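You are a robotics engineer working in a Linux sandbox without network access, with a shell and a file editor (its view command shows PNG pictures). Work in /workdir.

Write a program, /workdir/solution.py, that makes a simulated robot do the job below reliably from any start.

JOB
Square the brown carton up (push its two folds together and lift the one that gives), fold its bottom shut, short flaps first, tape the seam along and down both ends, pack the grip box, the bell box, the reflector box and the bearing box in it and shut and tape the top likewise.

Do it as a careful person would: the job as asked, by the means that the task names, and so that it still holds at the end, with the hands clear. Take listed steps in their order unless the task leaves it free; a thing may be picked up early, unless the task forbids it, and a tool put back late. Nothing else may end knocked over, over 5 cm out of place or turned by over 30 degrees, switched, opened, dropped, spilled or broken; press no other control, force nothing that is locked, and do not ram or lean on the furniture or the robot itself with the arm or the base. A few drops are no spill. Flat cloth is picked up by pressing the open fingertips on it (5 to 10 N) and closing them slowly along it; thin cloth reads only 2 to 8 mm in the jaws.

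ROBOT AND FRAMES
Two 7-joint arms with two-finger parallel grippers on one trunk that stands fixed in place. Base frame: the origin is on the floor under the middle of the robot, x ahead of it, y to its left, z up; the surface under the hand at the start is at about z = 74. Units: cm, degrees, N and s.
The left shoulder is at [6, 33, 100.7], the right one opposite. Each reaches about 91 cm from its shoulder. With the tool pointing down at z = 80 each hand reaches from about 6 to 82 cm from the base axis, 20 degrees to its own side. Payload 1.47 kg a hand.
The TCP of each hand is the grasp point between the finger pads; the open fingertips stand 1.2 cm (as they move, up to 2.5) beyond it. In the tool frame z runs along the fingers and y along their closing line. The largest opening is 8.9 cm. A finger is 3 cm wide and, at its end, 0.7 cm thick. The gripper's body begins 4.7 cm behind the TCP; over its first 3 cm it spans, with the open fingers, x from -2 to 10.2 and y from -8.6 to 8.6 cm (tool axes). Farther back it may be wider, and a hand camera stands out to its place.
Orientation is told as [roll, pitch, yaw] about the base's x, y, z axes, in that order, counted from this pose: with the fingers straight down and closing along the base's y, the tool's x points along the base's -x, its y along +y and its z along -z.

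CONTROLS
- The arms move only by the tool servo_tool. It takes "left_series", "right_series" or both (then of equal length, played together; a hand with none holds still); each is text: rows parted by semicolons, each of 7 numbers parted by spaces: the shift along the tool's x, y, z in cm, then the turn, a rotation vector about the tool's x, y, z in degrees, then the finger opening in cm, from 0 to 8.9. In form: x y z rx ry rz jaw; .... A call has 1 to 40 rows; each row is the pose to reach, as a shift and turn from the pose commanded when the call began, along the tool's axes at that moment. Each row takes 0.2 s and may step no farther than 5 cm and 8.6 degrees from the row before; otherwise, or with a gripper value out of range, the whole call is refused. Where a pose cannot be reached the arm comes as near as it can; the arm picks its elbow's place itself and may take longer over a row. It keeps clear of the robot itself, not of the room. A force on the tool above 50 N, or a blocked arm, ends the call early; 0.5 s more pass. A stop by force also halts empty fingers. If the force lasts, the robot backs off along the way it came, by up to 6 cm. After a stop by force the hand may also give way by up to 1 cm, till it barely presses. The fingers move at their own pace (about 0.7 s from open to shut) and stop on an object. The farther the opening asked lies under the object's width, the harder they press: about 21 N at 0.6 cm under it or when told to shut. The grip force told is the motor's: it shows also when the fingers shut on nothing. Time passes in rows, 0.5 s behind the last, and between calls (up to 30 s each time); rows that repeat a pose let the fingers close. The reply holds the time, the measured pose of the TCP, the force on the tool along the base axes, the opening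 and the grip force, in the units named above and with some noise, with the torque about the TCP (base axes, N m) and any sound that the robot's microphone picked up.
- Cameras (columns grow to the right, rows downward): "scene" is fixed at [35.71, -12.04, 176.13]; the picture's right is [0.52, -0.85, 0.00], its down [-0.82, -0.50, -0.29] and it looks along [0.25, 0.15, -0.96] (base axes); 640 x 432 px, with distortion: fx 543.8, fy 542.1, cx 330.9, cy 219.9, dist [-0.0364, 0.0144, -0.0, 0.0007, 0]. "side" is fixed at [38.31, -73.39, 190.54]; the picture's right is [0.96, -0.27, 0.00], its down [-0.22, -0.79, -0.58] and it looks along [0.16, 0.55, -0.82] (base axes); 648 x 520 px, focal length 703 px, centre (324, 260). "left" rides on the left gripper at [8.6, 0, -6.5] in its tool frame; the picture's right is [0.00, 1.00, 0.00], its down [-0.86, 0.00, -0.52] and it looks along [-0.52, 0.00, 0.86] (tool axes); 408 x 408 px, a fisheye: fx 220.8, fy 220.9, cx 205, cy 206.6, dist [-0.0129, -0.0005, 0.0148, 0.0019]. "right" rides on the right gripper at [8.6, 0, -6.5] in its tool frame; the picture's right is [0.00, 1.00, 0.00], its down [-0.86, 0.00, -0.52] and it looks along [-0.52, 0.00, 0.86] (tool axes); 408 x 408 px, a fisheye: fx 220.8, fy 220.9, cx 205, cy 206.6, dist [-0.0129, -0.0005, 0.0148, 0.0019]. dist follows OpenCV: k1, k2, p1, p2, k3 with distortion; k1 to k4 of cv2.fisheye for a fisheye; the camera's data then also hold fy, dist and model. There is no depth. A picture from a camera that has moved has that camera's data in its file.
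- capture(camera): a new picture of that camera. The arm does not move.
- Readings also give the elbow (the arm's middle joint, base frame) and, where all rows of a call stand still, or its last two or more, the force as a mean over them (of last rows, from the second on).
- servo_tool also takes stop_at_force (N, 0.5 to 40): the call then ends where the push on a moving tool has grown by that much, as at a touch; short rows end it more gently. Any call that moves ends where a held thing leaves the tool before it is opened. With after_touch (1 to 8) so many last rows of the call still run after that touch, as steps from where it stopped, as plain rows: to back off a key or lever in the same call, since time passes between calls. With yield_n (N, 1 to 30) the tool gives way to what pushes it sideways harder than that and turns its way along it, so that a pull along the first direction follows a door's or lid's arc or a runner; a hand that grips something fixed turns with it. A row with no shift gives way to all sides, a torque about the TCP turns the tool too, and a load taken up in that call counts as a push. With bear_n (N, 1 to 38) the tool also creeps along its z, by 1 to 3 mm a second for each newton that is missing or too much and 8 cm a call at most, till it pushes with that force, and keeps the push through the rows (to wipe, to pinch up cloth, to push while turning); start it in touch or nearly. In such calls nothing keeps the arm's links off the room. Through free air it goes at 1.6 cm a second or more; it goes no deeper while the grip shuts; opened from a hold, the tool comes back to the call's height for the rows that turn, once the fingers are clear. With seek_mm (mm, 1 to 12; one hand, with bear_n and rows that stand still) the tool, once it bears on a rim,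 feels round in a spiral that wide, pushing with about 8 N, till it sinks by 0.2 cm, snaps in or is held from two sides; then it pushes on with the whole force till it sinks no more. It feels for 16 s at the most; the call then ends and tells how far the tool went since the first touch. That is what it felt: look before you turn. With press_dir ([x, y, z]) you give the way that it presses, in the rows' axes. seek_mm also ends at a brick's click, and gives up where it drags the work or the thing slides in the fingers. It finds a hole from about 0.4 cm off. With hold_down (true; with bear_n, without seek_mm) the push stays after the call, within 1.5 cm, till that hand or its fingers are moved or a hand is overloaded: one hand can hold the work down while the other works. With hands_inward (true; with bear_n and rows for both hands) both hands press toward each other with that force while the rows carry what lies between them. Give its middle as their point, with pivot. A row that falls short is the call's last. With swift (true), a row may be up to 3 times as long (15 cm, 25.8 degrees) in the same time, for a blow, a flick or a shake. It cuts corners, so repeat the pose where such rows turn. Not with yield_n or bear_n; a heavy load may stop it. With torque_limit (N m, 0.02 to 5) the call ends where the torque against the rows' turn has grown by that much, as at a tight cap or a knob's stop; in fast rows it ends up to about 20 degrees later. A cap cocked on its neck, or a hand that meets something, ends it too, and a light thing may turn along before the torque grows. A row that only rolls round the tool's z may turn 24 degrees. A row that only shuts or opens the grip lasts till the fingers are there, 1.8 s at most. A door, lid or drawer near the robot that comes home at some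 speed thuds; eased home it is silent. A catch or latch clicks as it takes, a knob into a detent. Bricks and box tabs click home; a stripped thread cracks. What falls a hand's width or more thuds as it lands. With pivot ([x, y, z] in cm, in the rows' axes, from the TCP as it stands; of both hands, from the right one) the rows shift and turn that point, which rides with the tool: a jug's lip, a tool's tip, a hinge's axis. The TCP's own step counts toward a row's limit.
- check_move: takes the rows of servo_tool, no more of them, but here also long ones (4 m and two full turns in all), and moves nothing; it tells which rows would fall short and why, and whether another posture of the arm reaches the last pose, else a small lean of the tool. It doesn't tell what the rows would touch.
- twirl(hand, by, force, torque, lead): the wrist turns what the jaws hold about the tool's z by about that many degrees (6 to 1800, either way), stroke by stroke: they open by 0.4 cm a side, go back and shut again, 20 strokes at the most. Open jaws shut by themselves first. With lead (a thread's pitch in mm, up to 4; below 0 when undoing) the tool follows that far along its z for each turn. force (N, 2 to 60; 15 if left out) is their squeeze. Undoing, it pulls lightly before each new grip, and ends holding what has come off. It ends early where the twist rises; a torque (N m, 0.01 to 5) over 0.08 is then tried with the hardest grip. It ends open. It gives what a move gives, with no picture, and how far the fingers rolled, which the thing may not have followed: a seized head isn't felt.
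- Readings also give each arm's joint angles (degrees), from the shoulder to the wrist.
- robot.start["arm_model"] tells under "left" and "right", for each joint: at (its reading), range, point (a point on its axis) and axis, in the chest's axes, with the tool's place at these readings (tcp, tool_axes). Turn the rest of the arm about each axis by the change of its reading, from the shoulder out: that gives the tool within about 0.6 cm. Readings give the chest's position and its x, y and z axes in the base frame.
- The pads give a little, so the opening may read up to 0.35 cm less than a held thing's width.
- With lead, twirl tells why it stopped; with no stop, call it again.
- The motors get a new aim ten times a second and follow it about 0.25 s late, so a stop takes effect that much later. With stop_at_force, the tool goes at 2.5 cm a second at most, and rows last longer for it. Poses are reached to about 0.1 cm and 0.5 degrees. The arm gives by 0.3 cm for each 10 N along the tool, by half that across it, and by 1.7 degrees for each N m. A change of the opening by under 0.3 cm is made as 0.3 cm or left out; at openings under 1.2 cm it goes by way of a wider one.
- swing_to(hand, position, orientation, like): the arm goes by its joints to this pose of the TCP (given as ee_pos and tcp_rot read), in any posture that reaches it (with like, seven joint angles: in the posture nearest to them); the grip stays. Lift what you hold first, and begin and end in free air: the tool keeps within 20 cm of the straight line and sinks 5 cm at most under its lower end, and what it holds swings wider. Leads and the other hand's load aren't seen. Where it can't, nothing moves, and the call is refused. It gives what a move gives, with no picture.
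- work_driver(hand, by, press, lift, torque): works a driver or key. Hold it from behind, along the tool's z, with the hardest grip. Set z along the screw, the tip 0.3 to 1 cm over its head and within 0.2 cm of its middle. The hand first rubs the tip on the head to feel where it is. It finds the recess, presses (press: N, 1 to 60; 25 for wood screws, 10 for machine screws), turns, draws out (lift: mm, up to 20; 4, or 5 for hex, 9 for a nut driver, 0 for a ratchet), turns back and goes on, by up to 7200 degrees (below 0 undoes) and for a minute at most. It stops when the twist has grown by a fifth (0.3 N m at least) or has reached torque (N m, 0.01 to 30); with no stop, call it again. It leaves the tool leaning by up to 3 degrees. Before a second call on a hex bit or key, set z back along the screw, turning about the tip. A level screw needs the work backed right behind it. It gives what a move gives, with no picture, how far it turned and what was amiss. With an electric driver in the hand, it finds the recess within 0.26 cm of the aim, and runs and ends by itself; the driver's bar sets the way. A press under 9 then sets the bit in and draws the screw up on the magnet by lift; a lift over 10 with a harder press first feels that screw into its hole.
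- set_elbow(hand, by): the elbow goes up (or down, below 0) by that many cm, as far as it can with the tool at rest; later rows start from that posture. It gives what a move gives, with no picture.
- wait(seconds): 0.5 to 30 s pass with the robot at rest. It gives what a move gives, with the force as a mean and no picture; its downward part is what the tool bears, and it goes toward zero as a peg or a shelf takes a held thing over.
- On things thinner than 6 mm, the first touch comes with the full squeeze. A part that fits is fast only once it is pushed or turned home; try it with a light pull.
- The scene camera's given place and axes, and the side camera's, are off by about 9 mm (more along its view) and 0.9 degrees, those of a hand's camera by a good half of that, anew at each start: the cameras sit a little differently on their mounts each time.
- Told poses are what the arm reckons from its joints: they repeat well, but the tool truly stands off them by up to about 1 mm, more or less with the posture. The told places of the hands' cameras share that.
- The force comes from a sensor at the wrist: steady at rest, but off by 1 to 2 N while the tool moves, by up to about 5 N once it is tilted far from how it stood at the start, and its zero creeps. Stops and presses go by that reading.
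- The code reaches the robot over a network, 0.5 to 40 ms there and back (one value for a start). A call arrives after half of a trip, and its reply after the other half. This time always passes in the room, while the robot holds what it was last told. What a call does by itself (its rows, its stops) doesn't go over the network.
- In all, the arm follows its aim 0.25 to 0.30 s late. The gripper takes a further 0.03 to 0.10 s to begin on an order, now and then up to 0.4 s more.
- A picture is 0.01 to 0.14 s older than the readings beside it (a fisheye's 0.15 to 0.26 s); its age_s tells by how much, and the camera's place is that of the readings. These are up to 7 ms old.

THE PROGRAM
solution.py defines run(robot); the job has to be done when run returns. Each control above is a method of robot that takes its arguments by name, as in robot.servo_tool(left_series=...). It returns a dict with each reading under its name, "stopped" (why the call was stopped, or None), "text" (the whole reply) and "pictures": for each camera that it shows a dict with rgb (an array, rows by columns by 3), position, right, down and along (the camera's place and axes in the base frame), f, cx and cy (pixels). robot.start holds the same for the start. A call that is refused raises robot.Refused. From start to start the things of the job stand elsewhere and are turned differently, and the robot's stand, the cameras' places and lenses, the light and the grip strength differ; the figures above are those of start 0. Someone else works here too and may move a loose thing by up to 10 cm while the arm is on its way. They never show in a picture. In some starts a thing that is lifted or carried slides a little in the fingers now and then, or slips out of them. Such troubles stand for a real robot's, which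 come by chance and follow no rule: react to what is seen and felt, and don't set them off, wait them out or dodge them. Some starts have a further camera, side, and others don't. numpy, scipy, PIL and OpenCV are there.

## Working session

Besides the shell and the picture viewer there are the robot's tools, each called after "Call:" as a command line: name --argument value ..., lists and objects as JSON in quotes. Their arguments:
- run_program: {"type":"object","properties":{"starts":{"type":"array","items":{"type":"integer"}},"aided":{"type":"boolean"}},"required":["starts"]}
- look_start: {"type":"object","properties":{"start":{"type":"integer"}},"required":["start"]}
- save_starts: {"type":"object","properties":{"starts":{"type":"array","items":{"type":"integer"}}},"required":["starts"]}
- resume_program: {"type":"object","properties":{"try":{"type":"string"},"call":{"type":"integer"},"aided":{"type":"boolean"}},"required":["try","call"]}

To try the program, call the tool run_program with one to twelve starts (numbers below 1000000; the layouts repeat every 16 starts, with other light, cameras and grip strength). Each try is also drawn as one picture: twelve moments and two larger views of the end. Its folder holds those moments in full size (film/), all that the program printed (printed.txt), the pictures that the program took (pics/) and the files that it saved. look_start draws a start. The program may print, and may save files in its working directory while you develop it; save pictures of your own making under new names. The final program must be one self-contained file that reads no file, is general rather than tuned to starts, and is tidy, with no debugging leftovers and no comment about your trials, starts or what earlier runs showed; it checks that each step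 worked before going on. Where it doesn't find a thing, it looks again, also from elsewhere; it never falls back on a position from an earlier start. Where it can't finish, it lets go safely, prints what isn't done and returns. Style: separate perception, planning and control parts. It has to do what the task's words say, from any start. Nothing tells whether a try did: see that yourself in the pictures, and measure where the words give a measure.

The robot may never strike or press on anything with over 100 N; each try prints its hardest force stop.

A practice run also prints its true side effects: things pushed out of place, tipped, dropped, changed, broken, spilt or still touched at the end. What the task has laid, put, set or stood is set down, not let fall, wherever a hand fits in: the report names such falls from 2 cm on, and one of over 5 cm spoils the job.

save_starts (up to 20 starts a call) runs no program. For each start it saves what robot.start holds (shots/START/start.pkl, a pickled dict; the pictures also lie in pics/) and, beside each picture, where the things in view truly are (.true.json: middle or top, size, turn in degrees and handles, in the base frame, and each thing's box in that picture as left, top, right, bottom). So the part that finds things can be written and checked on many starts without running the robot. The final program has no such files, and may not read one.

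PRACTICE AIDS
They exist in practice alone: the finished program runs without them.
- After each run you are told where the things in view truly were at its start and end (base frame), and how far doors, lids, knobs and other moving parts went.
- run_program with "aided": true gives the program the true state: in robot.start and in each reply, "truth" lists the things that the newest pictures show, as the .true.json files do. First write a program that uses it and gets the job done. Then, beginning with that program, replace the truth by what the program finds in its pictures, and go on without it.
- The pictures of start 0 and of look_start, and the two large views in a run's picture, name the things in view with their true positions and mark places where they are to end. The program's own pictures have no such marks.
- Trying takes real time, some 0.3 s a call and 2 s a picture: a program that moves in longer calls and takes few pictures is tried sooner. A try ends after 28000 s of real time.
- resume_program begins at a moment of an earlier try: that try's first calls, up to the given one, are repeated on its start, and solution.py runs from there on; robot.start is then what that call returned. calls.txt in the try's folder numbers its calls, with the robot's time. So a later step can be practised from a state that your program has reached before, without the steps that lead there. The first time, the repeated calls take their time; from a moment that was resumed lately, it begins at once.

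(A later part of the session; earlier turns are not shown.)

Call:
run_program --starts '[92,93,94,95,96,97,98,99,100,101,102,103]'

```text
start 92: the program ran to its end; ended at 1384 s after 690 calls; force stops 0; side effects: none; picture: runs/060_start92/film.png
truly, at the start (base frame, cm): brown carton middle [58.2, -14.6, 74.2], turned -97.0 degrees; grip box middle [63.1, 6.9, 75.9], turned 90.0 degrees; brown carton inside top [54.0, -14.1, 81.3], turned -97.0 degrees; bell box middle [76.1, 6.9, 76.4], turned 90.0 degrees; reflector box middle [76.0, 16.2, 75.7], turned 90.0 degrees; bearing box middle [63.5, 16.2, 75.9], turned 90.0 degrees; brown carton back bottom flap middle [48.2, -27.5, 75.1], turned to 0.0 degrees (shut 90.0, open 0.0); brown carton front bottom flap middle [49.8, -13.6, 74.2], turned to 0.0 degrees (shut 90.0, open 0.0); brown carton left bottom flap middle [50.6, -10.6, 74.8], turned to 0.0 degrees (shut 90.0, open 0.0); brown carton right bottom flap middle [48.2, -30.5, 74.4], turned to -0.0 degrees (shut 90.0, open 0.0); brown carton left wall middle [58.5, -11.6, 74.8], turned to 2.0 degrees (shut 90.0, open 0.0); brown carton back wall middle [56.5, -28.5, 75.1], turned to 178.0 degrees (shut 90.0, open 0.0); brown carton right wall middle [56.1, -31.5, 74.4], turned to 2.0 degrees (shut 90.0, open 0.0); brown carton left top flap middle [66.5, -12.5, 74.8], turned to 0.0 degrees (shut 90.0, open 0.0); brown carton back top flap middle [64.8, -29.5, 75.1], turned to 0.0 degrees (shut 90.0, open 0.0); brown carton front top flap middle [66.5, -15.6, 74.2], turned to 0.0 degrees (shut 90.0, open 0.0)
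truly, at the end (base frame, cm): brown carton middle [59.7, -24.7, 79.0], turned -173.0 degrees; grip box middle [66.2, -17.4, 76.2], turned 7.0 degrees; brown carton inside top [58.9, -17.6, 74.8], turned -173.0 degrees; bell box middle [58.5, -14.5, 76.5], turned -82.0 degrees; reflector box middle [52.1, -21.9, 76.0], turned 8.0 degrees; bearing box middle [59.2, -20.6, 75.8], turned 97.0 degrees; brown carton right top flap middle [52.1, -18.3, 83.4], turned to 90.0 degrees (shut 90.0, open 0.0); brown carton front top flap middle [59.3, -21.2, 83.8], turned to 90.3 degrees (shut 90.0, open 0.0); brown carton right wall middle [48.6, -18.8, 79.0], turned to 88.4 degrees (shut 90.0, open 0.0); brown carton back top flap middle [58.1, -14.0, 83.8], turned to 90.3 degrees (shut 90.0, open 0.0); brown carton left top flap middle [65.3, -16.9, 83.4], turned to 90.0 degrees (shut 90.0, open 0.0); red tape gun middle [66.5, -50.2, 76.9], turned -12.0 degrees; brown carton right bottom flap middle [52.1, -18.3, 74.5], turned to 89.7 degrees (shut 90.0, open 0.0); brown carton front bottom flap middle [59.3, -21.2, 74.2], turned to 90.0 degrees (shut 90.0, open 0.0); brown carton back wall middle [57.7, -10.5, 79.0], turned to 91.6 degrees (shut 90.0, open 0.0); brown carton left wall middle [68.8, -16.4, 79.0], turned to 88.4 degrees (shut 90.0, open 0.0)
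truly, parts that move: brown carton back bottom flap turns from 90 (shut) to 0 (open) degrees: 0 at the start, 0 to 90.5 on the way, 90 at the end; brown carton front bottom flap turns from 90 (shut) to 0 (open) degrees: 0 at the start, 0 to 90.4 on the way, 90 at the end; brown carton left bottom flap turns from 90 (shut) to 0 (open) degrees: 0 at the start, 0 to 142.3 on the way, 89.7 at the end; brown carton right bottom flap turns from 90 (shut) to 0 (open) degrees: -0 at the start, -0 to 160 on the way, 89.7 at the end; brown carton left wall turns from 90 (shut) to 0 (open) degrees: 2 at the start, 2 to 135 on the way, 88.4 at the end; brown carton back wall turns from 90 (shut) to 0 (open) degrees: 178 at the start, 45 to 178 on the way, 91.6 at the end; brown carton right wall turns from 90 (shut) to 0 (open) degrees: 2 at the start, 2 to 135 on the way, 88.4 at the end; brown carton left top flap turns from 90 (shut) to 0 (open) degrees: 0 at the start, 0 to 142.6 on the way, 90 at the end
Trying to square the carton up: the fold does not give.
The carton is packed and taped.

start 93: the program ran to its end; ended at 1457 s after 760 calls; force stops 0; side effects: none; picture: runs/060_start93/film.png
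truly, at the start (base frame, cm): brown carton middle [63.3, -2.3, 74.2], turned -76.0 degrees; grip box middle [71.1, 27.4, 75.9], turned -94.0 degrees; brown carton inside top [59.2, -3.4, 81.3], turned -76.0 degrees; bell box middle [58.1, 28.4, 76.4], turned -94.0 degrees; reflector box middle [57.4, 19.1, 75.7], turned -94.0 degrees; bearing box middle [69.9, 18.2, 75.9], turned -94.0 degrees; brown carton front bottom flap middle [55.1, -4.4, 74.2], turned to 0.0 degrees (shut 90.0, open 0.0); brown carton left bottom flap middle [54.8, -1.4, 74.8], turned to 0.0 degrees (shut 90.0, open 0.0); brown carton back bottom flap middle [58.6, -17.9, 75.1], turned to 0.0 degrees (shut 90.0, open 0.0); brown carton left wall middle [62.5, 0.6, 74.8], turned to 2.0 degrees (shut 90.0, open 0.0); brown carton back wall middle [66.8, -15.8, 75.1], turned to 178.0 degrees (shut 90.0, open 0.0); black spares tray middle [65.3, 23.4, 74.7], turned -94.0 degrees; brown carton left top flap middle [70.2, 2.6, 74.8], turned to 0.0 degrees (shut 90.0, open 0.0); brown carton front top flap middle [71.4, -0.2, 74.2], turned to 0.0 degrees (shut 90.0, open 0.0); brown carton back top flap middle [74.9, -13.7, 75.1], turned to 0.0 degrees (shut 90.0, open 0.0); red tape gun middle [65.5, -43.2, 76.9], turned 9.0 degrees
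truly, at the end (base frame, cm): brown carton middle [60.6, -15.6, 79.0], turned -173.0 degrees; grip box middle [67.0, -8.1, 76.2], turned -171.0 degrees; brown carton inside top [59.7, -8.5, 74.8], turned -173.0 degrees; bell box middle [59.0, -5.2, 76.3], turned -83.0 degrees; reflector box middle [52.7, -12.9, 76.0], turned 8.0 degrees; bearing box middle [60.0, -11.5, 75.8], turned -83.0 degrees; red tape gun middle [65.2, -43.1, 76.9], turned 9.0 degrees; brown carton front top flap middle [60.1, -12.1, 83.8], turned to 90.3 degrees (shut 90.0, open 0.0); brown carton right top flap middle [52.8, -9.2, 83.4], turned to 90.0 degrees (shut 90.0, open 0.0); brown carton back top flap middle [58.7, -5.0, 83.8], turned to 90.3 degrees (shut 90.0, open 0.0); brown carton right wall middle [49.3, -9.8, 79.0], turned to 87.6 degrees (shut 90.0, open 0.0); brown carton back wall middle [58.3, -1.5, 79.0], turned to 92.4 degrees (shut 90.0, open 0.0); black spares tray middle [65.3, 23.4, 74.7], turned -94.0 degrees; brown carton left top flap middle [66.0, -7.9, 83.4], turned to 90.0 degrees (shut 90.0, open 0.0)
truly, parts that move: brown carton front bottom flap turns from 90 (shut) to 0 (open) degrees: 0 at the start, 0 to 90.3 on the way, 90 at the end; brown carton left bottom flap turns from 90 (shut) to 0 (open) degrees: 0 at the start, 0 to 148.2 on the way, 89.7 at the end; brown carton back bottom flap turns from 90 (shut) to 0 (open) degrees: 0 at the start, 0 to 90.3 on the way, 90 at the end; brown carton left wall turns from 90 (shut) to 0 (open) degrees: 2 at the start, 2 to 135 on the way, 87.6 at the end; brown carton back wall turns from 90 (shut) to 0 (open) degrees: 178 at the start, 45 to 178 on the way, 92.4 at the end; brown carton left top flap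 turns from 90 (shut) to 0 (open) degrees: 0 at the start, 0 to 142.5 on the way, 90 at the end; brown carton front top flap turns from 90 (shut) to 0 (open) degrees: 0 at the start, -99.9 to 90.3 on the way, 90.3 at the end; brown carton back top flap turns from 90 (shut) to 0 (open) degrees: 0 at the start, -99.6 to 90.3 on the way, 90.3 at the end
Trying to find the things: the bearing box is not found.
Trying to square the carton up: the fold does not give.
The carton is packed and taped.

start 94: the program ran to its end; ended at 769 s after 337 calls; force stops 0; side effects: none; picture: runs/060_start94/film.png
truly, at the start (base frame, cm): grip box middle [65.0, 16.5, 75.9], turned -90.0 degrees; brown carton inside top [54.2, -13.0, 81.3], turned -90.0 degrees; bell box middle [52.0, 16.5, 76.4], turned -90.0 degrees; reflector box middle [52.0, 7.2, 75.7], turned -90.0 degrees; bearing box middle [64.5, 7.2, 75.9], turned -90.0 degrees; brown carton back bottom flap middle [50.1, -27.0, 75.1], turned to 0.0 degrees (shut 90.0, open 0.0); brown carton front bottom flap middle [50.1, -13.0, 74.2], turned to 0.0 degrees (shut 90.0, open 0.0); brown carton right bottom flap middle [50.5, -30.0, 74.4], turned to -0.0 degrees (shut 90.0, open 0.0); brown carton left bottom flap middle [50.5, -10.0, 74.8], turned to 0.0 degrees (shut 90.0, open 0.0); brown carton back wall middle [58.5, -27.0, 75.1], turned to 178.0 degrees (shut 90.0, open 0.0); brown carton right wall middle [58.5, -30.0, 74.4], turned to 2.0 degrees (shut 90.0, open 0.0); brown carton left wall middle [58.5, -10.0, 74.8], turned to 2.0 degrees (shut 90.0, open 0.0); black spares tray middle [59.5, 12.0, 74.7], turned -90.0 degrees; brown carton back top flap middle [66.8, -27.0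, 75.1], turned to 0.0 degrees (shut 90.0, open 0.0); brown carton right top flap middle [66.5, -30.0, 74.4], turned to -0.0 degrees (shut 90.0, open 0.0); brown carton front top flap middle [66.8, -13.0, 74.2], turned to 0.0 degrees (shut 90.0, open 0.0)
truly, at the end (base frame, cm): brown carton middle [54.1, -23.9, 85.9], turned 12.0 degrees; grip box middle [65.0, 16.5, 75.9], turned -90.0 degrees; brown carton inside top [52.7, -16.9, 90.1], turned 12.0 degrees; bell box middle [52.0, 16.5, 76.4], turned -90.0 degrees; reflector box middle [52.0, 7.2, 75.7], turned -90.0 degrees; bearing box middle [64.5, 7.2, 75.9], turned -90.0 degrees; brown carton front bottom flap middle [53.6, -21.1, 92.9], turned to 52.1 degrees (shut 90.0, open 0.0); brown carton left bottom flap middle [46.6, -18.3, 90.4], turned to 89.3 degrees (shut 90.0, open 0.0); brown carton left wall middle [43.0, -18.8, 85.9], turned to 87.3 degrees (shut 90.0, open 0.0); brown carton back bottom flap middle [52.5, -12.5, 92.9], turned to 53.0 degrees (shut 90.0, open 0.0); brown carton right bottom flap middle [59.5, -15.3, 90.4], turned to 88.7 degrees (shut 90.0, open 0.0); brown carton front top flap middle [54.2, -24.0, 77.5], turned to -0.7 degrees (shut 90.0, open 0.0); brown carton left top flap middle [43.0, -18.8, 77.9], turned to 0.0 degrees (shut 90.0, open 0.0); brown carton right wall middle [63.0, -14.8, 85.9], turned to 87.3 degrees (shut 90.0, open 0.0); brown carton back wall middle [51.9, -9.7, 85.9], turned to 92.7 degrees (shut 90.0, open 0.0); brown carton right top flap middle [62.9, -14.8, 77.9], turned to 1.1 degrees (shut 90.0, open 0.0)
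truly, parts that move: brown carton back bottom flap turns from 90 (shut) to 0 (open) degrees: 0 at the start, 0 to 90.4 on the way, 53 at the end; brown carton front bottom flap turns from 90 (shut) to 0 (open) degrees: 0 at the start, -0.4 to 89 on the way, 52.1 at the end; brown carton right bottom flap turns from 90 (shut) to 0 (open) degrees: -0 at the start, -0 to 146.2 on the way, 88.7 at the end; brown carton left bottom flap turns from 90 (shut) to 0 (open) degrees: 0 at the start, 0 to 147.4 on the way, 89.3 at the end; brown carton back wall turns from 90 (shut) to 0 (open) degrees: 178 at the start, 45 to 178 on the way, 92.7 at the end; brown carton right wall turns from 90 (shut) to 0 (open) degrees: 2 at the start, 2 to 135 on the way, 87.3 at the end; brown carton left wall turns from 90 (shut) to 0 (open) degrees: 2 at the start, 2 to 135 on the way, 87.3 at the end; brown carton back top flap turns from 90 (shut) to 0 (open) degrees: 0 at the start, -0.2 to 5.7 on the way, 1.7 at the end
Trying to tape the bottom: the tape gun has slipped out of the hand.
Trying to tape the bottom: it is out of reach.
Trying to tape the bottom: it is out of reach.
Trying to tape the bottom: it is out of reach.
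Trying to tape the bottom: it is out of reach.
Trying to tape the bottom: it is out of reach.
Trying to tape the bottom: it is out of reach.
Trying to tape the bottom: it is out of reach.
Trying to tape the bottom: it is out of reach.
Trying to tape the bottom: it is out of reach.
Trying to tape the bottom: it is out of reach.
Trying to tape the bottom: it is out of reach.
Stopped: could not tape the bottom. Not done: tape the bottom, turn the carton over, spread the top flaps, pack the grip box, pack the bell box, pack the reflector box, pack the bearing box, fold the short top flaps, fold the long top flaps, tape the top.

start 95: the program ran to its end; ended at 1434 s after 720 calls; force stops 0; side effects: none; picture: runs/060_start95/film.png
truly, at the start (base frame, cm): brown carton middle [59.2, -17.9, 74.2], turned -103.0 degrees; grip box middle [55.2, 18.2, 75.9], turned -2.0 degrees; brown carton inside top [55.1, -16.9, 81.3], turned -103.0 degrees; bell box middle [54.7, 5.2, 76.4], turned -2.0 degrees; reflector box middle [64.0, 4.9, 75.7], turned -2.0 degrees; bearing box middle [64.5, 17.4, 75.9], turned -2.0 degrees; black spares tray middle [59.5, 12.5, 74.7], turned -2.0 degrees; brown carton back bottom flap middle [47.8, -29.6, 75.1], turned to 0.0 degrees (shut 90.0, open 0.0); brown carton front bottom flap middle [51.0, -16.0, 74.2], turned to 0.0 degrees (shut 90.0, open 0.0); brown carton left bottom flap middle [52.1, -13.1, 74.8], turned to 0.0 degrees (shut 90.0, open 0.0); brown carton back wall middle [56.0, -31.5, 75.1], turned to 178.0 degrees (shut 90.0, open 0.0); brown carton left wall middle [59.9, -14.9, 74.8], turned to 2.0 degrees (shut 90.0, open 0.0); brown carton back top flap middle [64.2, -33.4, 75.1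], turned to 0.0 degrees (shut 90.0, open 0.0); brown carton front top flap middle [67.4, -19.8, 74.2], turned to 0.0 degrees (shut 90.0, open 0.0); brown carton left top flap middle [67.7, -16.8, 74.8], turned to 0.0 degrees (shut 90.0, open 0.0); teal painting t-shirt middle [85.1, 33.7, 77.1], its own corners (two of the hem, then the upper outer ends) [[81.7, 32.4, 74.7], [84.4, 32.1, 74.1], [90.9, 25.2, 74.1], [82.3, 43.9, 74.1]], the middle of its top edge [89.5, 35.5, 74.2], 21% lying open
truly, at the end (base frame, cm): brown carton middle [59.1, -24.9, 79.0], turned -173.0 degrees; grip box middle [64.9, -17.4, 76.2], turned 0.0 degrees; brown carton inside top [58.3, -17.8, 74.8], turned -173.0 degrees; bell box middle [57.6, -14.5, 76.3], turned -83.0 degrees; reflector box middle [51.2, -22.0, 76.0], turned 9.0 degrees; bearing box middle [58.0, -20.8, 75.8], turned -83.0 degrees; brown carton front top flap middle [58.7, -21.4, 83.8], turned to 90.3 degrees (shut 90.0, open 0.0); brown carton right top flap middle [51.5, -18.5, 83.4], turned to 90.0 degrees (shut 90.0, open 0.0); brown carton right wall middle [47.9, -19.1, 79.0], turned to 88.0 degrees (shut 90.0, open 0.0); brown carton back top flap middle [57.4, -14.3, 83.8], turned to 90.3 degrees (shut 90.0, open 0.0); brown carton left top flap middle [64.6, -17.2, 83.4], turned to 90.0 degrees (shut 90.0, open 0.0); red tape gun middle [64.9, -50.5, 76.9], turned 9.0 degrees; brown carton front bottom flap middle [58.7, -21.4, 74.2], turned to 90.0 degrees (shut 90.0, open 0.0); black spares tray middle [59.5, 12.5, 74.7], turned -2.0 degrees; brown carton back wall middle [57.0, -10.7, 79.0], turned to 92.0 degrees (shut 90.0, open 0.0); brown carton left wall middle [68.2, -16.6, 79.0], turned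 to 88.0 degrees (shut 90.0, open 0.0)
truly, parts that move: brown carton back bottom flap turns from 90 (shut) to 0 (open) degrees: 0 at the start, 0 to 90.4 on the way, 90 at the end; brown carton front bottom flap turns from 90 (shut) to 0 (open) degrees: 0 at the start, 0 to 90.4 on the way, 90 at the end; brown carton left bottom flap turns from 90 (shut) to 0 (open) degrees: 0 at the start, 0 to 149.9 on the way, 89.7 at the end; brown carton back wall turns from 90 (shut) to 0 (open) degrees: 178 at the start, 45 to 178 on the way, 92 at the end; brown carton left wall turns from 90 (shut) to 0 (open) degrees: 2 at the start, 2 to 135 on the way, 88 at the end; brown carton back top flap turns from 90 (shut) to 0 (open) degrees: 0 at the start, -99.6 to 90.3 on the way, 90.3 at the end; brown carton front top flap turns from 90 (shut) to 0 (open) degrees: 0 at the start, -99.8 to 90.3 on the way, 90.3 at the end; brown carton left top flap turns from 90 (shut) to 0 (open) degrees: 0 at the start, 0 to 142.6 on the way, 90 at the end
Trying to square the carton up: the fold does not give.
Trying to pack the bell box: a hand met something on its way in.
Trying to pack the bell box: it is not between the fingers.
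The carton is packed and taped.

start 96: the program ran to its end; ended at 626 s after 307 calls; force stops 0; side effects: none; picture: runs/060_start96/film.png
truly, at the start (base frame, cm): brown carton middle [63.5, -15.2, 74.2], turned -87.0 degrees; grip box middle [62.0, 15.3, 75.9], turned 177.0 degrees; brown carton inside top [59.3, -15.4, 81.3], turned -87.0 degrees; bell box middle [62.7, 28.3, 76.4], turned 177.0 degrees; reflector box middle [53.4, 28.8, 75.7], turned 177.0 degrees; bearing box middle [52.8, 16.3, 75.9], turned 177.0 degrees; brown carton back bottom flap middle [55.9, -29.6, 75.1], turned to 0.0 degrees (shut 90.0, open 0.0); brown carton front bottom flap middle [55.2, -15.6, 74.2], turned to 0.0 degrees (shut 90.0, open 0.0); brown carton right bottom flap middle [56.4, -32.6, 74.4], turned to -0.0 degrees (shut 90.0, open 0.0); brown carton left bottom flap middle [55.4, -12.6, 74.8], turned to 0.0 degrees (shut 90.0, open 0.0); black spares tray middle [57.8, 21.1, 74.7], turned 177.0 degrees; brown carton back wall middle [64.2, -29.2, 75.1], turned to 178.0 degrees (shut 90.0, open 0.0); brown carton left wall middle [63.4, -12.2, 74.8], turned to 2.0 degrees (shut 90.0, open 0.0); brown carton back top flap middle [72.6, -28.8, 75.1], turned to 0.0 degrees (shut 90.0, open 0.0); red tape gun middle [62.0, -46.3, 76.9], turned 7.0 degrees; brown carton right top flap middle [72.4, -31.8, 74.4], turned to -0.0 degrees (shut 90.0, open 0.0)
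truly, at the end (base frame, cm): brown carton middle [57.0, -19.4, 85.9], turned 18.0 degrees; grip box middle [62.0, 15.3, 75.9], turned 177.0 degrees; brown carton inside top [54.8, -12.6, 90.1], turned 18.0 degrees; bell box middle [62.7, 28.3, 76.4], turned 177.0 degrees; reflector box middle [53.4, 28.8, 75.7], turned 177.0 degrees; bearing box middle [52.8, 16.3, 75.9], turned 177.0 degrees; brown carton left bottom flap middle [48.7, -14.7, 90.3], turned to 90.0 degrees (shut 90.0, open 0.0); brown carton front bottom flap middle [55.9, -16.0, 90.7], turned to 90.3 degrees (shut 90.0, open 0.0); brown carton left wall middle [45.2, -15.7, 85.9], turned to 88.7 degrees (shut 90.0, open 0.0); brown carton back bottom flap middle [53.9, -9.0, 90.7], turned to 90.3 degrees (shut 90.0, open 0.0); black spares tray middle [57.8, 21.1, 74.7], turned 177.0 degrees; brown carton front top flap middle [57.0, -19.4, 77.5], turned to 0.3 degrees (shut 90.0, open 0.0); brown carton left top flap middle [45.2, -15.7, 77.9], turned to 0.0 degrees (shut 90.0, open 0.0); brown carton right bottom flap middle [61.2, -10.4, 90.1], turned to 93.6 degrees (shut 90.0, open 0.0); brown carton back wall middle [52.8, -5.7, 85.9], turned to 91.3 degrees (shut 90.0, open 0.0); brown carton right wall middle [64.6, -9.3, 85.9], turned to 88.7 degrees (shut 90.0, open 0.0)
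truly, parts that move: brown carton back bottom flap turns from 90 (shut) to 0 (open) degrees: 0 at the start, 0 to 90.4 on the way, 90.3 at the end; brown carton front bottom flap turns from 90 (shut) to 0 (open) degrees: 0 at the start, -0.3 to 90.4 on the way, 90.3 at the end; brown carton right bottom flap turns from 90 (shut) to 0 (open) degrees: -0 at the start, -0 to 154.4 on the way, 93.6 at the end; brown carton left bottom flap turns from 90 (shut) to 0 (open) degrees: 0 at the start, 0 to 138.8 on the way, 90 at the end; brown carton back wall turns from 90 (shut) to 0 (open) degrees: 178 at the start, 45 to 178 on the way, 91.3 at the end; brown carton left wall turns from 90 (shut) to 0 (open) degrees: 2 at the start, 2 to 135 on the way, 88.7 at the end; brown carton back top flap turns from 90 (shut) to 0 (open) degrees: 0 at the start, -1.7 to 0.9 on the way, 0.9 at the end; brown carton right top flap turns from 90 (shut) to 0 (open) degrees: -0 at the start, -0 to -0 on the way, -0 at the end
Stopped: the tape gun is not found. Not done: tape the bottom, turn the carton over, spread the top flaps, pack the grip box, pack the bell box, pack the reflector box, pack the bearing box, fold the short top flaps, fold the long top flaps, tape the top.

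start 97: the program ran to its end; ended at 1249 s after 628 calls; force stops 0; side effects: none; picture: runs/060_start97/film.png
truly, at the start (base frame, cm): brown carton middle [61.7, -17.5, 74.2], turned -96.0 degrees; grip box middle [54.9, 6.0, 75.9], turned 91.0 degrees; brown carton inside top [57.5, -17.1, 81.3], turned -96.0 degrees; bell box middle [67.9, 6.3, 76.4], turned 91.0 degrees; reflector box middle [67.7, 15.6, 75.7], turned 91.0 degrees; bearing box middle [55.2, 15.3, 75.9], turned 91.0 degrees; brown carton front bottom flap middle [53.4, -16.6, 74.2], turned to 0.0 degrees (shut 90.0, open 0.0); brown carton left bottom flap middle [54.1, -13.7, 74.8], turned to 0.0 degrees (shut 90.0, open 0.0); brown carton back bottom flap middle [51.8, -30.5, 75.1], turned to 0.0 degrees (shut 90.0, open 0.0); brown carton left wall middle [62.1, -14.6, 74.8], turned to 2.0 degrees (shut 90.0, open 0.0); brown carton back wall middle [60.1, -31.4, 75.1], turned to 178.0 degrees (shut 90.0, open 0.0); brown carton left top flap middle [70.0, -15.4, 74.8], turned to 0.0 degrees (shut 90.0, open 0.0); brown carton front top flap middle [70.0, -18.5, 74.2], turned to 0.0 degrees (shut 90.0, open 0.0); brown carton back top flap middle [68.5, -32.4, 75.1], turned to 0.0 degrees (shut 90.0, open 0.0)
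truly, at the end (base frame, cm): brown carton middle [55.5, -25.8, 79.0], turned -167.0 degrees; grip box middle [61.3, -17.7, 76.2], turned 13.0 degrees; brown carton inside top [53.9, -18.8, 74.8], turned -167.0 degrees; bell box middle [52.7, -15.5, 76.3], turned -76.0 degrees; reflector box middle [47.4, -23.7, 76.0], turned 14.0 degrees; bearing box middle [54.3, -21.8, 75.8], turned -77.0 degrees; brown carton front top flap middle [54.7, -22.3, 83.8], turned to 90.3 degrees (shut 90.0, open 0.0); brown carton right top flap middle [47.3, -20.2, 83.4], turned to 90.0 degrees (shut 90.0, open 0.0); brown carton right wall middle [43.8, -21.1, 79.0], turned to 88.9 degrees (shut 90.0, open 0.0); brown carton back top flap middle [52.8, -15.3, 83.8], turned to 90.3 degrees (shut 90.0, open 0.0); brown carton left top flap middle [60.2, -17.4, 83.4], turned to 90.0 degrees (shut 90.0, open 0.0); red tape gun middle [58.4, -55.2, 76.9], turned 1.0 degrees; brown carton front bottom flap middle [54.7, -22.3, 74.2], turned to 90.0 degrees (shut 90.0, open 0.0); brown carton back wall middle [52.0, -11.8, 79.0], turned to 91.1 degrees (shut 90.0, open 0.0); brown carton left wall middle [63.7, -16.5, 79.0], turned to 88.9 degrees (shut 90.0, open 0.0); brown carton back bottom flap middle [52.8, -15.3, 74.2], turned to 90.0 degrees (shut 90.0, open 0.0)
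truly, parts that move: brown carton front bottom flap turns from 90 (shut) to 0 (open) degrees: 0 at the start, -0.2 to 90.4 on the way, 90 at the end; brown carton left bottom flap turns from 90 (shut) to 0 (open) degrees: 0 at the start, 0 to 141.9 on the way, 89.7 at the end; brown carton back bottom flap turns from 90 (shut) to 0 (open) degrees: 0 at the start, 0 to 90.4 on the way, 90 at the end; brown carton left wall turns from 90 (shut) to 0 (open) degrees: 2 at the start, 2 to 135 on the way, 88.9 at the end; brown carton back wall turns from 90 (shut) to 0 (open) degrees: 178 at the start, 45 to 178 on the way, 91.1 at the end; brown carton left top flap turns from 90 (shut) to 0 (open) degrees: 0 at the start, 0 to 142.7 on the way, 90 at the end; brown carton front top flap turns from 90 (shut) to 0 (open) degrees: 0 at the start, -100.8 to 90.3 on the way, 90.3 at the end; brown carton back top flap turns from 90 (shut) to 0 (open) degrees: 0 at the start, -98.7 to 90.3 on the way, 90.3 at the end
The carton is packed and taped.

start 98: the program ran to its end; ended at 1303 s after 657 calls; force stops 0; side effects: none; picture: runs/060_start98/film.png
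truly, at the start (base frame, cm): brown carton middle [64.6, -4.3, 74.2], turned -72.0 degrees; grip box middle [57.1, 32.8, 75.9], turned 3.0 degrees; brown carton inside top [60.6, -5.6, 81.3], turned -72.0 degrees; bell box middle [57.8, 19.8, 76.4], turned 3.0 degrees; reflector box middle [67.1, 20.3, 75.7], turned 3.0 degrees; bearing box middle [66.4, 32.8, 75.9], turned 3.0 degrees; brown carton front bottom flap middle [56.6, -6.8, 74.2], turned to 0.0 degrees (shut 90.0, open 0.0); brown carton left bottom flap middle [56.1, -3.9, 74.8], turned to 0.0 degrees (shut 90.0, open 0.0); brown carton back bottom flap middle [60.9, -20.2, 75.1], turned to 0.0 degrees (shut 90.0, open 0.0); brown carton left wall middle [63.7, -1.4, 74.8], turned to 2.0 degrees (shut 90.0, open 0.0); brown carton back wall middle [68.9, -17.6, 75.1], turned to 178.0 degrees (shut 90.0, open 0.0); black spares tray middle [61.9, 27.5, 74.7], turned 3.0 degrees; brown carton left top flap middle [71.3, 1.0, 74.8], turned to 0.0 degrees (shut 90.0, open 0.0); brown carton front top flap middle [72.6, -1.8, 74.2], turned to 0.0 degrees (shut 90.0, open 0.0); brown carton back top flap middle [76.9, -15.1, 75.1], turned to 0.0 degrees (shut 90.0, open 0.0)
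truly, at the end (base frame, cm): brown carton middle [62.6, -9.4, 79.0], turned 178.0 degrees; grip box middle [70.2, -3.0, 76.2], turned -5.0 degrees; brown carton inside top [62.9, -2.2, 74.8], turned 178.0 degrees; bell box middle [62.7, 0.9, 76.3], turned -92.0 degrees; reflector box middle [55.4, -5.5, 76.0], turned -2.0 degrees; bearing box middle [62.6, -5.3, 75.8], turned -92.0 degrees; brown carton right top flap middle [56.3, -1.9, 83.4], turned to 90.0 degrees (shut 90.0, open 0.0); brown carton back top flap middle [63.0, 1.4, 83.8], turned to 90.3 degrees (shut 90.0, open 0.0); brown carton back wall middle [63.1, 5.0, 79.0], turned to 90.5 degrees (shut 90.0, open 0.0); brown carton right wall middle [52.7, -1.8, 79.0], turned to 89.5 degrees (shut 90.0, open 0.0); black spares tray middle [61.9, 27.5, 74.7], turned 3.0 degrees; red tape gun middle [72.7, -48.5, 76.9], turned 18.0 degrees; brown carton front top flap middle [62.8, -5.8, 83.8], turned to 90.3 degrees (shut 90.0, open 0.0); brown carton left top flap middle [69.5, -2.5, 83.4], turned to 90.0 degrees (shut 90.0, open 0.0)
truly, parts that move: brown carton front bottom flap turns from 90 (shut) to 0 (open) degrees: 0 at the start, 0 to 90.4 on the way, 90 at the end; brown carton left bottom flap turns from 90 (shut) to 0 (open) degrees: 0 at the start, 0 to 153.7 on the way, 89.7 at the end; brown carton back bottom flap turns from 90 (shut) to 0 (open) degrees: 0 at the start, 0 to 90.4 on the way, 90 at the end; brown carton left wall turns from 90 (shut) to 0 (open) degrees: 2 at the start, 2 to 135 on the way, 89.5 at the end; brown carton back wall turns from 90 (shut) to 0 (open) degrees: 178 at the start, 45 to 178 on the way, 90.5 at the end; brown carton left top flap turns from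 90 (shut) to 0 (open) degrees: 0 at the start, 0 to 142.3 on the way, 90 at the end; brown carton front top flap turns from 90 (shut) to 0 (open) degrees: 0 at the start, -99 to 90.3 on the way, 90.3 at the end; brown carton back top flap turns from 90 (shut) to 0 (open) degrees: 0 at the start, -99.7 to 90.3 on the way, 90.3 at the end
Trying to square the carton up: the fold does not give.
The carton is packed and taped.

start 99: the program ran to its end; ended at 1240 s after 630 calls; force stops 0; side effects: none; picture: runs/060_start99/film.png
truly, at the start (base frame, cm): brown carton middle [57.2, -9.7, 74.2], turned -92.0 degrees; grip box middle [66.8, 22.6, 75.9], turned -98.0 degrees; brown carton inside top [53.0, -9.5, 81.3], turned -92.0 degrees; bell box middle [53.9, 24.3, 76.4], turned -98.0 degrees; reflector box middle [52.7, 15.1, 75.7], turned -98.0 degrees; bearing box middle [65.1, 13.4, 75.9], turned -98.0 degrees; brown carton back bottom flap middle [48.3, -23.3, 75.1], turned to 0.0 degrees (shut 90.0, open 0.0); black spares tray middle [60.8, 18.8, 74.7], turned -98.0 degrees; brown carton front bottom flap middle [48.9, -9.3, 74.2], turned to 0.0 degrees (shut 90.0, open 0.0); brown carton left bottom flap middle [49.4, -6.3, 74.8], turned to 0.0 degrees (shut 90.0, open 0.0); brown carton right bottom flap middle [48.5, -26.3, 74.4], turned to -0.0 degrees (shut 90.0, open 0.0); brown carton back wall middle [56.6, -23.6, 75.1], turned to 178.0 degrees (shut 90.0, open 0.0); brown carton left wall middle [57.4, -6.6, 74.8], turned to 2.0 degrees (shut 90.0, open 0.0); brown carton right wall middle [56.5, -26.7, 74.4], turned to 2.0 degrees (shut 90.0, open 0.0); brown carton back top flap middle [65.0, -24.0, 75.1],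 turned to 0.0 degrees (shut 90.0, open 0.0); brown carton left top flap middle [65.3, -7.0, 74.8], turned to 0.0 degrees (shut 90.0, open 0.0)
truly, at the end (base frame, cm): brown carton middle [56.7, -22.3, 79.0], turned -164.0 degrees; grip box middle [61.9, -13.7, 76.2], turned -163.0 degrees; brown carton inside top [54.8, -15.4, 74.8], turned -164.0 degrees; bell box middle [53.5, -12.5, 76.3], turned -165.0 degrees; reflector box middle [48.4, -20.7, 76.0], turned -164.0 degrees; bearing box middle [55.3, -18.5, 75.8], turned 106.0 degrees; brown carton front top flap middle [55.7, -18.9, 83.8], turned to 90.3 degrees (shut 90.0, open 0.0); brown carton right top flap middle [48.1, -17.1, 83.4], turned to 90.0 degrees (shut 90.0, open 0.0); brown carton right wall middle [44.7, -18.2, 79.0], turned to 88.0 degrees (shut 90.0, open 0.0); brown carton back top flap middle [53.3, -12.1, 83.8], turned to 90.3 degrees (shut 90.0, open 0.0); red tape gun middle [63.2, -51.0, 76.9], turned -22.0 degrees; brown carton left top flap middle [60.9, -13.8, 83.4], turned to 90.0 degrees (shut 90.0, open 0.0); brown carton right bottom flap middle [48.1, -17.1, 74.5], turned to 89.7 degrees (shut 90.0, open 0.0); brown carton front bottom flap middle [55.7, -18.9, 74.2], turned to 90.0 degrees (shut 90.0, open 0.0); black spares tray middle [60.8, 18.8, 74.7], turned -98.0 degrees; brown carton back wall middle [52.4, -8.6, 79.0], turned to 92.0 degrees (shut 90.0, open 0.0)
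truly, parts that move: brown carton back bottom flap turns from 90 (shut) to 0 (open) degrees: 0 at the start, 0 to 90.4 on the way, 90 at the end; brown carton front bottom flap turns from 90 (shut) to 0 (open) degrees: 0 at the start, -1.3 to 90.4 on the way, 90 at the end; brown carton left bottom flap turns from 90 (shut) to 0 (open) degrees: 0 at the start, 0 to 149.4 on the way, 89.7 at the end; brown carton right bottom flap turns from 90 (shut) to 0 (open) degrees: -0 at the start, -0 to 146 on the way, 89.7 at the end; brown carton back wall turns from 90 (shut) to 0 (open) degrees: 178 at the start, 45 to 178 on the way, 92 at the end; brown carton left wall turns from 90 (shut) to 0 (open) degrees: 2 at the start, 2 to 135 on the way, 88 at the end; brown carton right wall turns from 90 (shut) to 0 (open) degrees: 2 at the start, 2 to 135 on the way, 88 at the end; brown carton back top flap turns from 90 (shut) to 0 (open) degrees: 0 at the start, -100.5 to 90.3 on the way, 90.3 at the end
The carton is packed and taped.

start 100: the program ran to its end; ended at 1341 s after 665 calls; force stops 0; side effects: none; picture: runs/060_start100/film.png
truly, at the start (base frame, cm): brown carton middle [66.0, -17.8, 74.2], turned -87.0 degrees; grip box middle [76.4, 18.4, 75.9], turned -83.0 degrees; brown carton inside top [61.8, -18.0, 81.3], turned -87.0 degrees; bell box middle [63.4, 16.9, 76.4], turned -83.0 degrees; reflector box middle [64.5, 7.7, 75.7], turned -83.0 degrees; bearing box middle [76.9, 9.1, 75.9], turned -83.0 degrees; brown carton back bottom flap middle [58.4, -32.2, 75.1], turned to 0.0 degrees (shut 90.0, open 0.0); brown carton front bottom flap middle [57.7, -18.2, 74.2], turned to 0.0 degrees (shut 90.0, open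 0.0); brown carton left bottom flap middle [57.9, -15.2, 74.8], turned to 0.0 degrees (shut 90.0, open 0.0); brown carton back wall middle [66.7, -31.8, 75.1], turned to 178.0 degrees (shut 90.0, open 0.0); brown carton left wall middle [65.9, -14.8, 74.8], turned to 2.0 degrees (shut 90.0, open 0.0); brown carton back top flap middle [75.1, -31.3, 75.1], turned to 0.0 degrees (shut 90.0, open 0.0); brown carton front top flap middle [74.4, -17.4, 74.2], turned to 0.0 degrees (shut 90.0, open 0.0); brown carton left top flap middle [73.9, -14.4, 74.8], turned to 0.0 degrees (shut 90.0, open 0.0); red tape gun middle [74.3, -54.6, 76.9], turned -9.0 degrees; black spares tray middle [71.4, 13.3, 74.7], turned -83.0 degrees
truly, at the end (base frame, cm): brown carton middle [62.1, -22.9, 79.0], turned -179.0 degrees; grip box middle [69.2, -16.1, 76.2], turned -179.0 degrees; brown carton inside top [62.0, -15.7, 74.8], turned -179.0 degrees; bell box middle [61.6, -12.6, 76.3], turned -179.0 degrees; reflector box middle [54.5, -19.5, 76.0], turned -178.0 degrees; bearing box middle [61.9, -18.6, 75.8], turned -89.0 degrees; brown carton front top flap middle [62.1, -19.3, 83.8], turned to 90.3 degrees (shut 90.0, open 0.0); brown carton right top flap middle [55.1, -15.7, 83.4], turned to 90.0 degrees (shut 90.0, open 0.0); brown carton right wall middle [51.6, -15.9, 79.0], turned to 88.0 degrees (shut 90.0, open 0.0); brown carton back top flap middle [61.5, -12.1, 83.8], turned to 90.3 degrees (shut 90.0, open 0.0); brown carton left top flap middle [68.4, -15.7, 83.4], turned to 90.0 degrees (shut 90.0, open 0.0); brown carton front bottom flap middle [62.1, -19.3, 74.2], turned to 90.0 degrees (shut 90.0, open 0.0)
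truly, parts that move: brown carton back bottom flap turns from 90 (shut) to 0 (open) degrees: 0 at the start, 0 to 90.4 on the way, 90 at the end; brown carton front bottom flap turns from 90 (shut) to 0 (open) degrees: 0 at the start, 0 to 90.4 on the way, 90 at the end; brown carton left bottom flap turns from 90 (shut) to 0 (open) degrees: 0 at the start, 0 to 151.2 on the way, 89.7 at the end; brown carton back wall turns from 90 (shut) to 0 (open) degrees: 178 at the start, 45 to 178 on the way, 92 at the end; brown carton left wall turns from 90 (shut) to 0 (open) degrees: 2 at the start, 2 to 135 on the way, 88 at the end; brown carton back top flap turns from 90 (shut) to 0 (open) degrees: 0 at the start, -99.2 to 90.3 on the way, 90.3 at the end; brown carton front top flap turns from 90 (shut) to 0 (open) degrees: 0 at the start, -99.3 to 90.3 on the way, 90.3 at the end; brown carton left top flap turns from 90 (shut) to 0 (open) degrees: 0 at the start, 0 to 142.5 on the way, 90 at the end
Trying to square the carton up: the fold does not give.
The carton is packed and taped.

start 101: the program ran to its end; ended at 1225 s after 631 calls; force stops 0; side effects: none; picture: runs/060_start101/film.png
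truly, at the start (base frame, cm): brown carton middle [63.3, -6.3, 74.2], turned -83.0 degrees; grip box middle [65.0, 25.3, 75.9], turned -108.0 degrees; brown carton inside top [59.1, -6.8, 81.3], turned -83.0 degrees; bell box middle [52.6, 29.4, 76.4], turned -108.0 degrees; reflector box middle [49.7, 20.6, 75.7], turned -108.0 degrees; bearing box middle [61.6, 16.6, 75.9], turned -108.0 degrees; black spares tray middle [58.3, 22.8, 74.7], turned -108.0 degrees; brown carton left bottom flap middle [55.0, -4.2, 74.8], turned to 0.0 degrees (shut 90.0, open 0.0); brown carton front bottom flap middle [55.0, -7.3, 74.2], turned to 0.0 degrees (shut 90.0, open 0.0); brown carton left wall middle [62.9, -3.3, 74.8], turned to 2.0 degrees (shut 90.0, open 0.0); brown carton back bottom flap middle [56.6, -21.2, 75.1], turned to 0.0 degrees (shut 90.0, open 0.0); brown carton left top flap middle [70.9, -2.3, 74.8], turned to 0.0 degrees (shut 90.0, open 0.0); brown carton back wall middle [64.9, -20.2, 75.1], turned to 178.0 degrees (shut 90.0, open 0.0); brown carton front top flap middle [71.6, -5.3, 74.2], turned to 0.0 degrees (shut 90.0, open 0.0)
truly, at the end (base frame, cm): brown carton middle [57.7, -10.0, 79.0], turned -163.0 degrees; grip box middle [62.8, -1.4, 76.2], turned -163.0 degrees; brown carton inside top [55.7, -3.2, 74.8], turned -163.0 degrees; bell box middle [54.6, -0.1, 76.3], turned -73.0 degrees; reflector box middle [49.6, -8.3, 76.0], turned 19.0 degrees; bearing box middle [56.3, -6.5, 75.8], turned -73.0 degrees; red tape gun middle [59.6, -38.5, 76.9], turned 22.0 degrees; brown carton back top flap middle [54.3, 0.2, 83.8], turned to 90.3 degrees (shut 90.0, open 0.0); brown carton back wall middle [53.3, 3.6, 79.0], turned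 to 91.5 degrees (shut 90.0, open 0.0); brown carton right top flap middle [49.1, -5.0, 83.4], turned to 90.0 degrees (shut 90.0, open 0.0); brown carton left top flap middle [61.9, -1.4, 83.4], turned to 90.0 degrees (shut 90.0, open 0.0); black spares tray middle [58.3, 22.8, 74.7], turned -108.0 degrees; brown carton front top flap middle [56.7, -6.6, 83.8], turned to 90.3 degrees (shut 90.0, open 0.0); brown carton right wall middle [45.7, -6.1, 79.0], turned to 88.5 degrees (shut 90.0, open 0.0); brown carton left wall middle [65.2, -0.3, 79.0], turned to 88.5 degrees (shut 90.0, open 0.0)
truly, parts that move: brown carton left bottom flap turns from 90 (shut) to 0 (open) degrees: 0 at the start, 0 to 147.6 on the way, 89.7 at the end; brown carton front bottom flap turns from 90 (shut) to 0 (open) degrees: 0 at the start, -0.1 to 90.3 on the way, 90 at the end; brown carton left wall turns from 90 (shut) to 0 (open) degrees: 2 at the start, 2 to 135 on the way, 88.5 at the end; brown carton back bottom flap turns from 90 (shut) to 0 (open) degrees: 0 at the start, 0 to 90.3 on the way, 90 at the end; brown carton left top flap turns from 90 (shut) to 0 (open) degrees: 0 at the start, 0 to 142.6 on the way, 90 at the end; brown carton back wall turns from 90 (shut) to 0 (open) degrees: 178 at the start, 45 to 178 on the way, 91.5 at the end; brown carton front top flap turns from 90 (shut) to 0 (open) degrees: 0 at the start, -99.2 to 90.3 on the way, 90.3 at the end; brown carton back top flap turns from 90 (shut) to 0 (open) degrees: 0 at the start, -100.5 to 90.3 on the way, 90.3 at the end
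The carton is packed and taped.

start 102: the program ran to its end; ended at 1355 s after 670 calls; force stops 0; side effects: none; picture: runs/060_start102/film.png
truly, at the start (base frame, cm): grip box middle [55.5, 15.9, 75.9], turned -4.0 degrees; brown carton inside top [56.6, -19.6, 81.3], turned -86.0 degrees; bell box middle [54.6, 2.9, 76.4], turned -4.0 degrees; reflector box middle [63.9, 2.3, 75.7], turned -4.0 degrees; bearing box middle [64.7, 14.8, 75.9], turned -4.0 degrees; brown carton left bottom flap middle [52.7, -16.8, 74.8], turned to 0.0 degrees (shut 90.0, open 0.0); brown carton front bottom flap middle [52.5, -19.8, 74.2], turned to 0.0 degrees (shut 90.0, open 0.0); brown carton back bottom flap middle [53.4, -33.8, 75.1], turned to 0.0 degrees (shut 90.0, open 0.0); brown carton left wall middle [60.7, -16.3, 74.8], turned to 2.0 degrees (shut 90.0, open 0.0); brown carton right bottom flap middle [54.0, -36.8, 74.4], turned to -0.0 degrees (shut 90.0, open 0.0); black spares tray middle [59.6, 10.1, 74.7], turned -4.0 degrees; brown carton back wall middle [61.7, -33.3, 75.1], turned to 178.0 degrees (shut 90.0, open 0.0); brown carton right wall middle [61.9, -36.3, 74.4], turned to 2.0 degrees (shut 90.0, open 0.0); brown carton left top flap middle [68.6, -15.8, 74.8], turned to 0.0 degrees (shut 90.0, open 0.0); brown carton front top flap middle [69.2, -18.8, 74.2], turned to 0.0 degrees (shut 90.0, open 0.0)
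truly, at the end (base frame, cm): brown carton middle [58.5, -27.9, 79.0], turned -175.0 degrees; grip box middle [65.0, -20.5, 76.2], turned -175.0 degrees; brown carton inside top [57.8, -20.8, 74.8], turned -175.0 degrees; bell box middle [57.3, -17.5, 76.3], turned -175.0 degrees; reflector box middle [50.6, -24.7, 76.0], turned 6.0 degrees; bearing box middle [57.4, -24.0, 75.8], turned -85.0 degrees; brown carton front top flap middle [58.2, -24.4, 83.8], turned to 90.3 degrees (shut 90.0, open 0.0); brown carton right top flap middle [51.0, -21.3, 83.4], turned to 90.0 degrees (shut 90.0, open 0.0); brown carton right wall middle [47.5, -21.8, 79.0], turned to 88.1 degrees (shut 90.0, open 0.0); brown carton back top flap middle [57.0, -17.2, 83.8], turned to 90.3 degrees (shut 90.0, open 0.0); brown carton left top flap middle [64.2, -20.3, 83.4], turned to 90.0 degrees (shut 90.0, open 0.0); brown carton right bottom flap middle [51.0, -21.3, 74.5], turned to 89.7 degrees (shut 90.0, open 0.0); brown carton front bottom flap middle [58.2, -24.4, 74.2], turned to 90.0 degrees (shut 90.0, open 0.0); brown carton back wall middle [56.7, -13.7, 79.0], turned to 91.9 degrees (shut 90.0, open 0.0); brown carton left wall middle [67.7, -19.8, 79.0], turned to 88.1 degrees (shut 90.0, open 0.0); brown carton back bottom flap middle [57.0, -17.2, 74.2], turned to 90.0 degrees (shut 90.0, open 0.0)
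truly, parts that move: brown carton left bottom flap turns from 90 (shut) to 0 (open) degrees: 0 at the start, 0 to 150 on the way, 89.7 at the end; brown carton front bottom flap turns from 90 (shut) to 0 (open) degrees: 0 at the start, -0.2 to 90.4 on the way, 90 at the end; brown carton back bottom flap turns from 90 (shut) to 0 (open) degrees: 0 at the start, 0 to 90.4 on the way, 90 at the end; brown carton left wall turns from 90 (shut) to 0 (open) degrees: 2 at the start, 2 to 135 on the way, 88.1 at the end; brown carton right bottom flap turns from 90 (shut) to 0 (open) degrees: -0 at the start, -0 to 145.5 on the way, 89.7 at the end; brown carton back wall turns from 90 (shut) to 0 (open) degrees: 178 at the start, 45 to 178 on the way, 91.9 at the end; brown carton right wall turns from 90 (shut) to 0 (open) degrees: 2 at the start, 2 to 135 on the way, 88.1 at the end; brown carton left top flap turns from 90 (shut) to 0 (open) degrees: 0 at the start, 0 to 142.6 on the way, 90 at the end
Trying to pack the bell box: it is not between the fingers.
The carton is packed and taped.

start 103: the program ran to its end; ended at 1513 s after 716 calls; force stops 0; side effects: none; picture: runs/060_start103/film.png
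truly, at the start (base frame, cm): grip box middle [72.8, 12.0, 75.9], turned -77.0 degrees; brown carton inside top [67.2, -20.0, 81.3], turned -124.0 degrees; bell box middle [60.2, 9.1, 76.4], turned -77.0 degrees; reflector box middle [62.3, 0.0, 75.7], turned -77.0 degrees; bearing box middle [74.5, 2.9, 75.9], turned -77.0 degrees; brown carton back bottom flap middle [55.8, -29.2, 75.1], turned to 0.0 degrees (shut 90.0, open 0.0); brown carton right bottom flap middle [54.5, -32.0, 74.4], turned to -0.0 degrees (shut 90.0, open 0.0); black spares tray middle [68.5, 6.4, 74.7], turned -77.0 degrees; brown carton front bottom flap middle [63.7, -17.7, 74.2], turned to 0.0 degrees (shut 90.0, open 0.0); brown carton left bottom flap middle [65.7, -15.4, 74.8], turned to 0.0 degrees (shut 90.0, open 0.0); brown carton back wall middle [62.8, -34.0, 75.1], turned to 178.0 degrees (shut 90.0, open 0.0); brown carton right wall middle [61.1, -36.5, 74.4], turned to 2.0 degrees (shut 90.0, open 0.0); brown carton left wall middle [72.3, -19.9, 74.8], turned to 2.0 degrees (shut 90.0, open 0.0)
truly, at the end (base frame, cm): brown carton middle [60.8, -26.7, 79.0], turned 178.0 degrees; grip box middle [68.0, -20.2, 76.2], turned 174.0 degrees; brown carton inside top [61.0, -19.5, 74.8], turned 178.0 degrees; bell box middle [60.9, -16.1, 76.3], turned 178.0 degrees; reflector box middle [53.4, -22.9, 76.0], turned -1.0 degrees; bearing box middle [60.8, -22.4, 75.8], turned -92.0 degrees; brown carton front top flap middle [60.9, -23.1, 83.8], turned to 90.3 degrees (shut 90.0, open 0.0); brown carton right top flap middle [54.3, -19.2, 83.4], turned to 90.0 degrees (shut 90.0, open 0.0); brown carton right wall middle [50.7, -19.1, 79.0], turned to 88.8 degrees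 (shut 90.0, open 0.0); brown carton back top flap middle [60.9, -15.9, 83.8], turned to 90.3 degrees (shut 90.0, open 0.0); brown carton left top flap middle [67.5, -19.8, 83.4], turned to 90.0 degrees (shut 90.0, open 0.0); brown carton right bottom flap middle [54.3, -19.2, 74.5], turned to 89.7 degrees (shut 90.0, open 0.0); brown carton front bottom flap middle [60.9, -23.1, 74.2], turned to 90.0 degrees (shut 90.0, open 0.0); brown carton back wall middle [61.0, -12.3, 79.0], turned to 91.2 degrees (shut 90.0, open 0.0); brown carton left wall middle [71.1, -19.9, 79.0], turned to 88.8 degrees (shut 90.0, open 0.0); brown carton back bottom flap middle [60.9, -15.9, 74.2], turned to 90.0 degrees (shut 90.0, open 0.0)
truly, parts that move: brown carton back bottom flap turns from 90 (shut) to 0 (open) degrees: 0 at the start, 0 to 90.4 on the way, 90 at the end; brown carton right bottom flap turns from 90 (shut) to 0 (open) degrees: -0 at the start, -0 to 140.9 on the way, 89.7 at the end; brown carton front bottom flap turns from 90 (shut) to 0 (open) degrees: 0 at the start, -0.4 to 90.4 on the way, 90 at the end; brown carton left bottom flap turns from 90 (shut) to 0 (open) degrees: 0 at the start, 0 to 156.3 on the way, 89.7 at the end; brown carton back wall turns from 90 (shut) to 0 (open) degrees: 178 at the start, 45 to 178 on the way, 91.2 at the end; brown carton right wall turns from 90 (shut) to 0 (open) degrees: 2 at the start, 2 to 135 on the way, 88.8 at the end; brown carton left wall turns from 90 (shut) to 0 (open) degrees: 2 at the start, 2 to 135 on the way, 88.8 at the end; brown carton right top flap turns from 90 (shut) to 0 (open) degrees: -0 at the start, -0 to 147 on the way, 90 at the end
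Trying to square the carton up: a hand met something on its way in.
Trying to square the carton up: a hand met something on its way in.
Trying to square the carton up: the fold does not give.
The carton is packed and taped.
```

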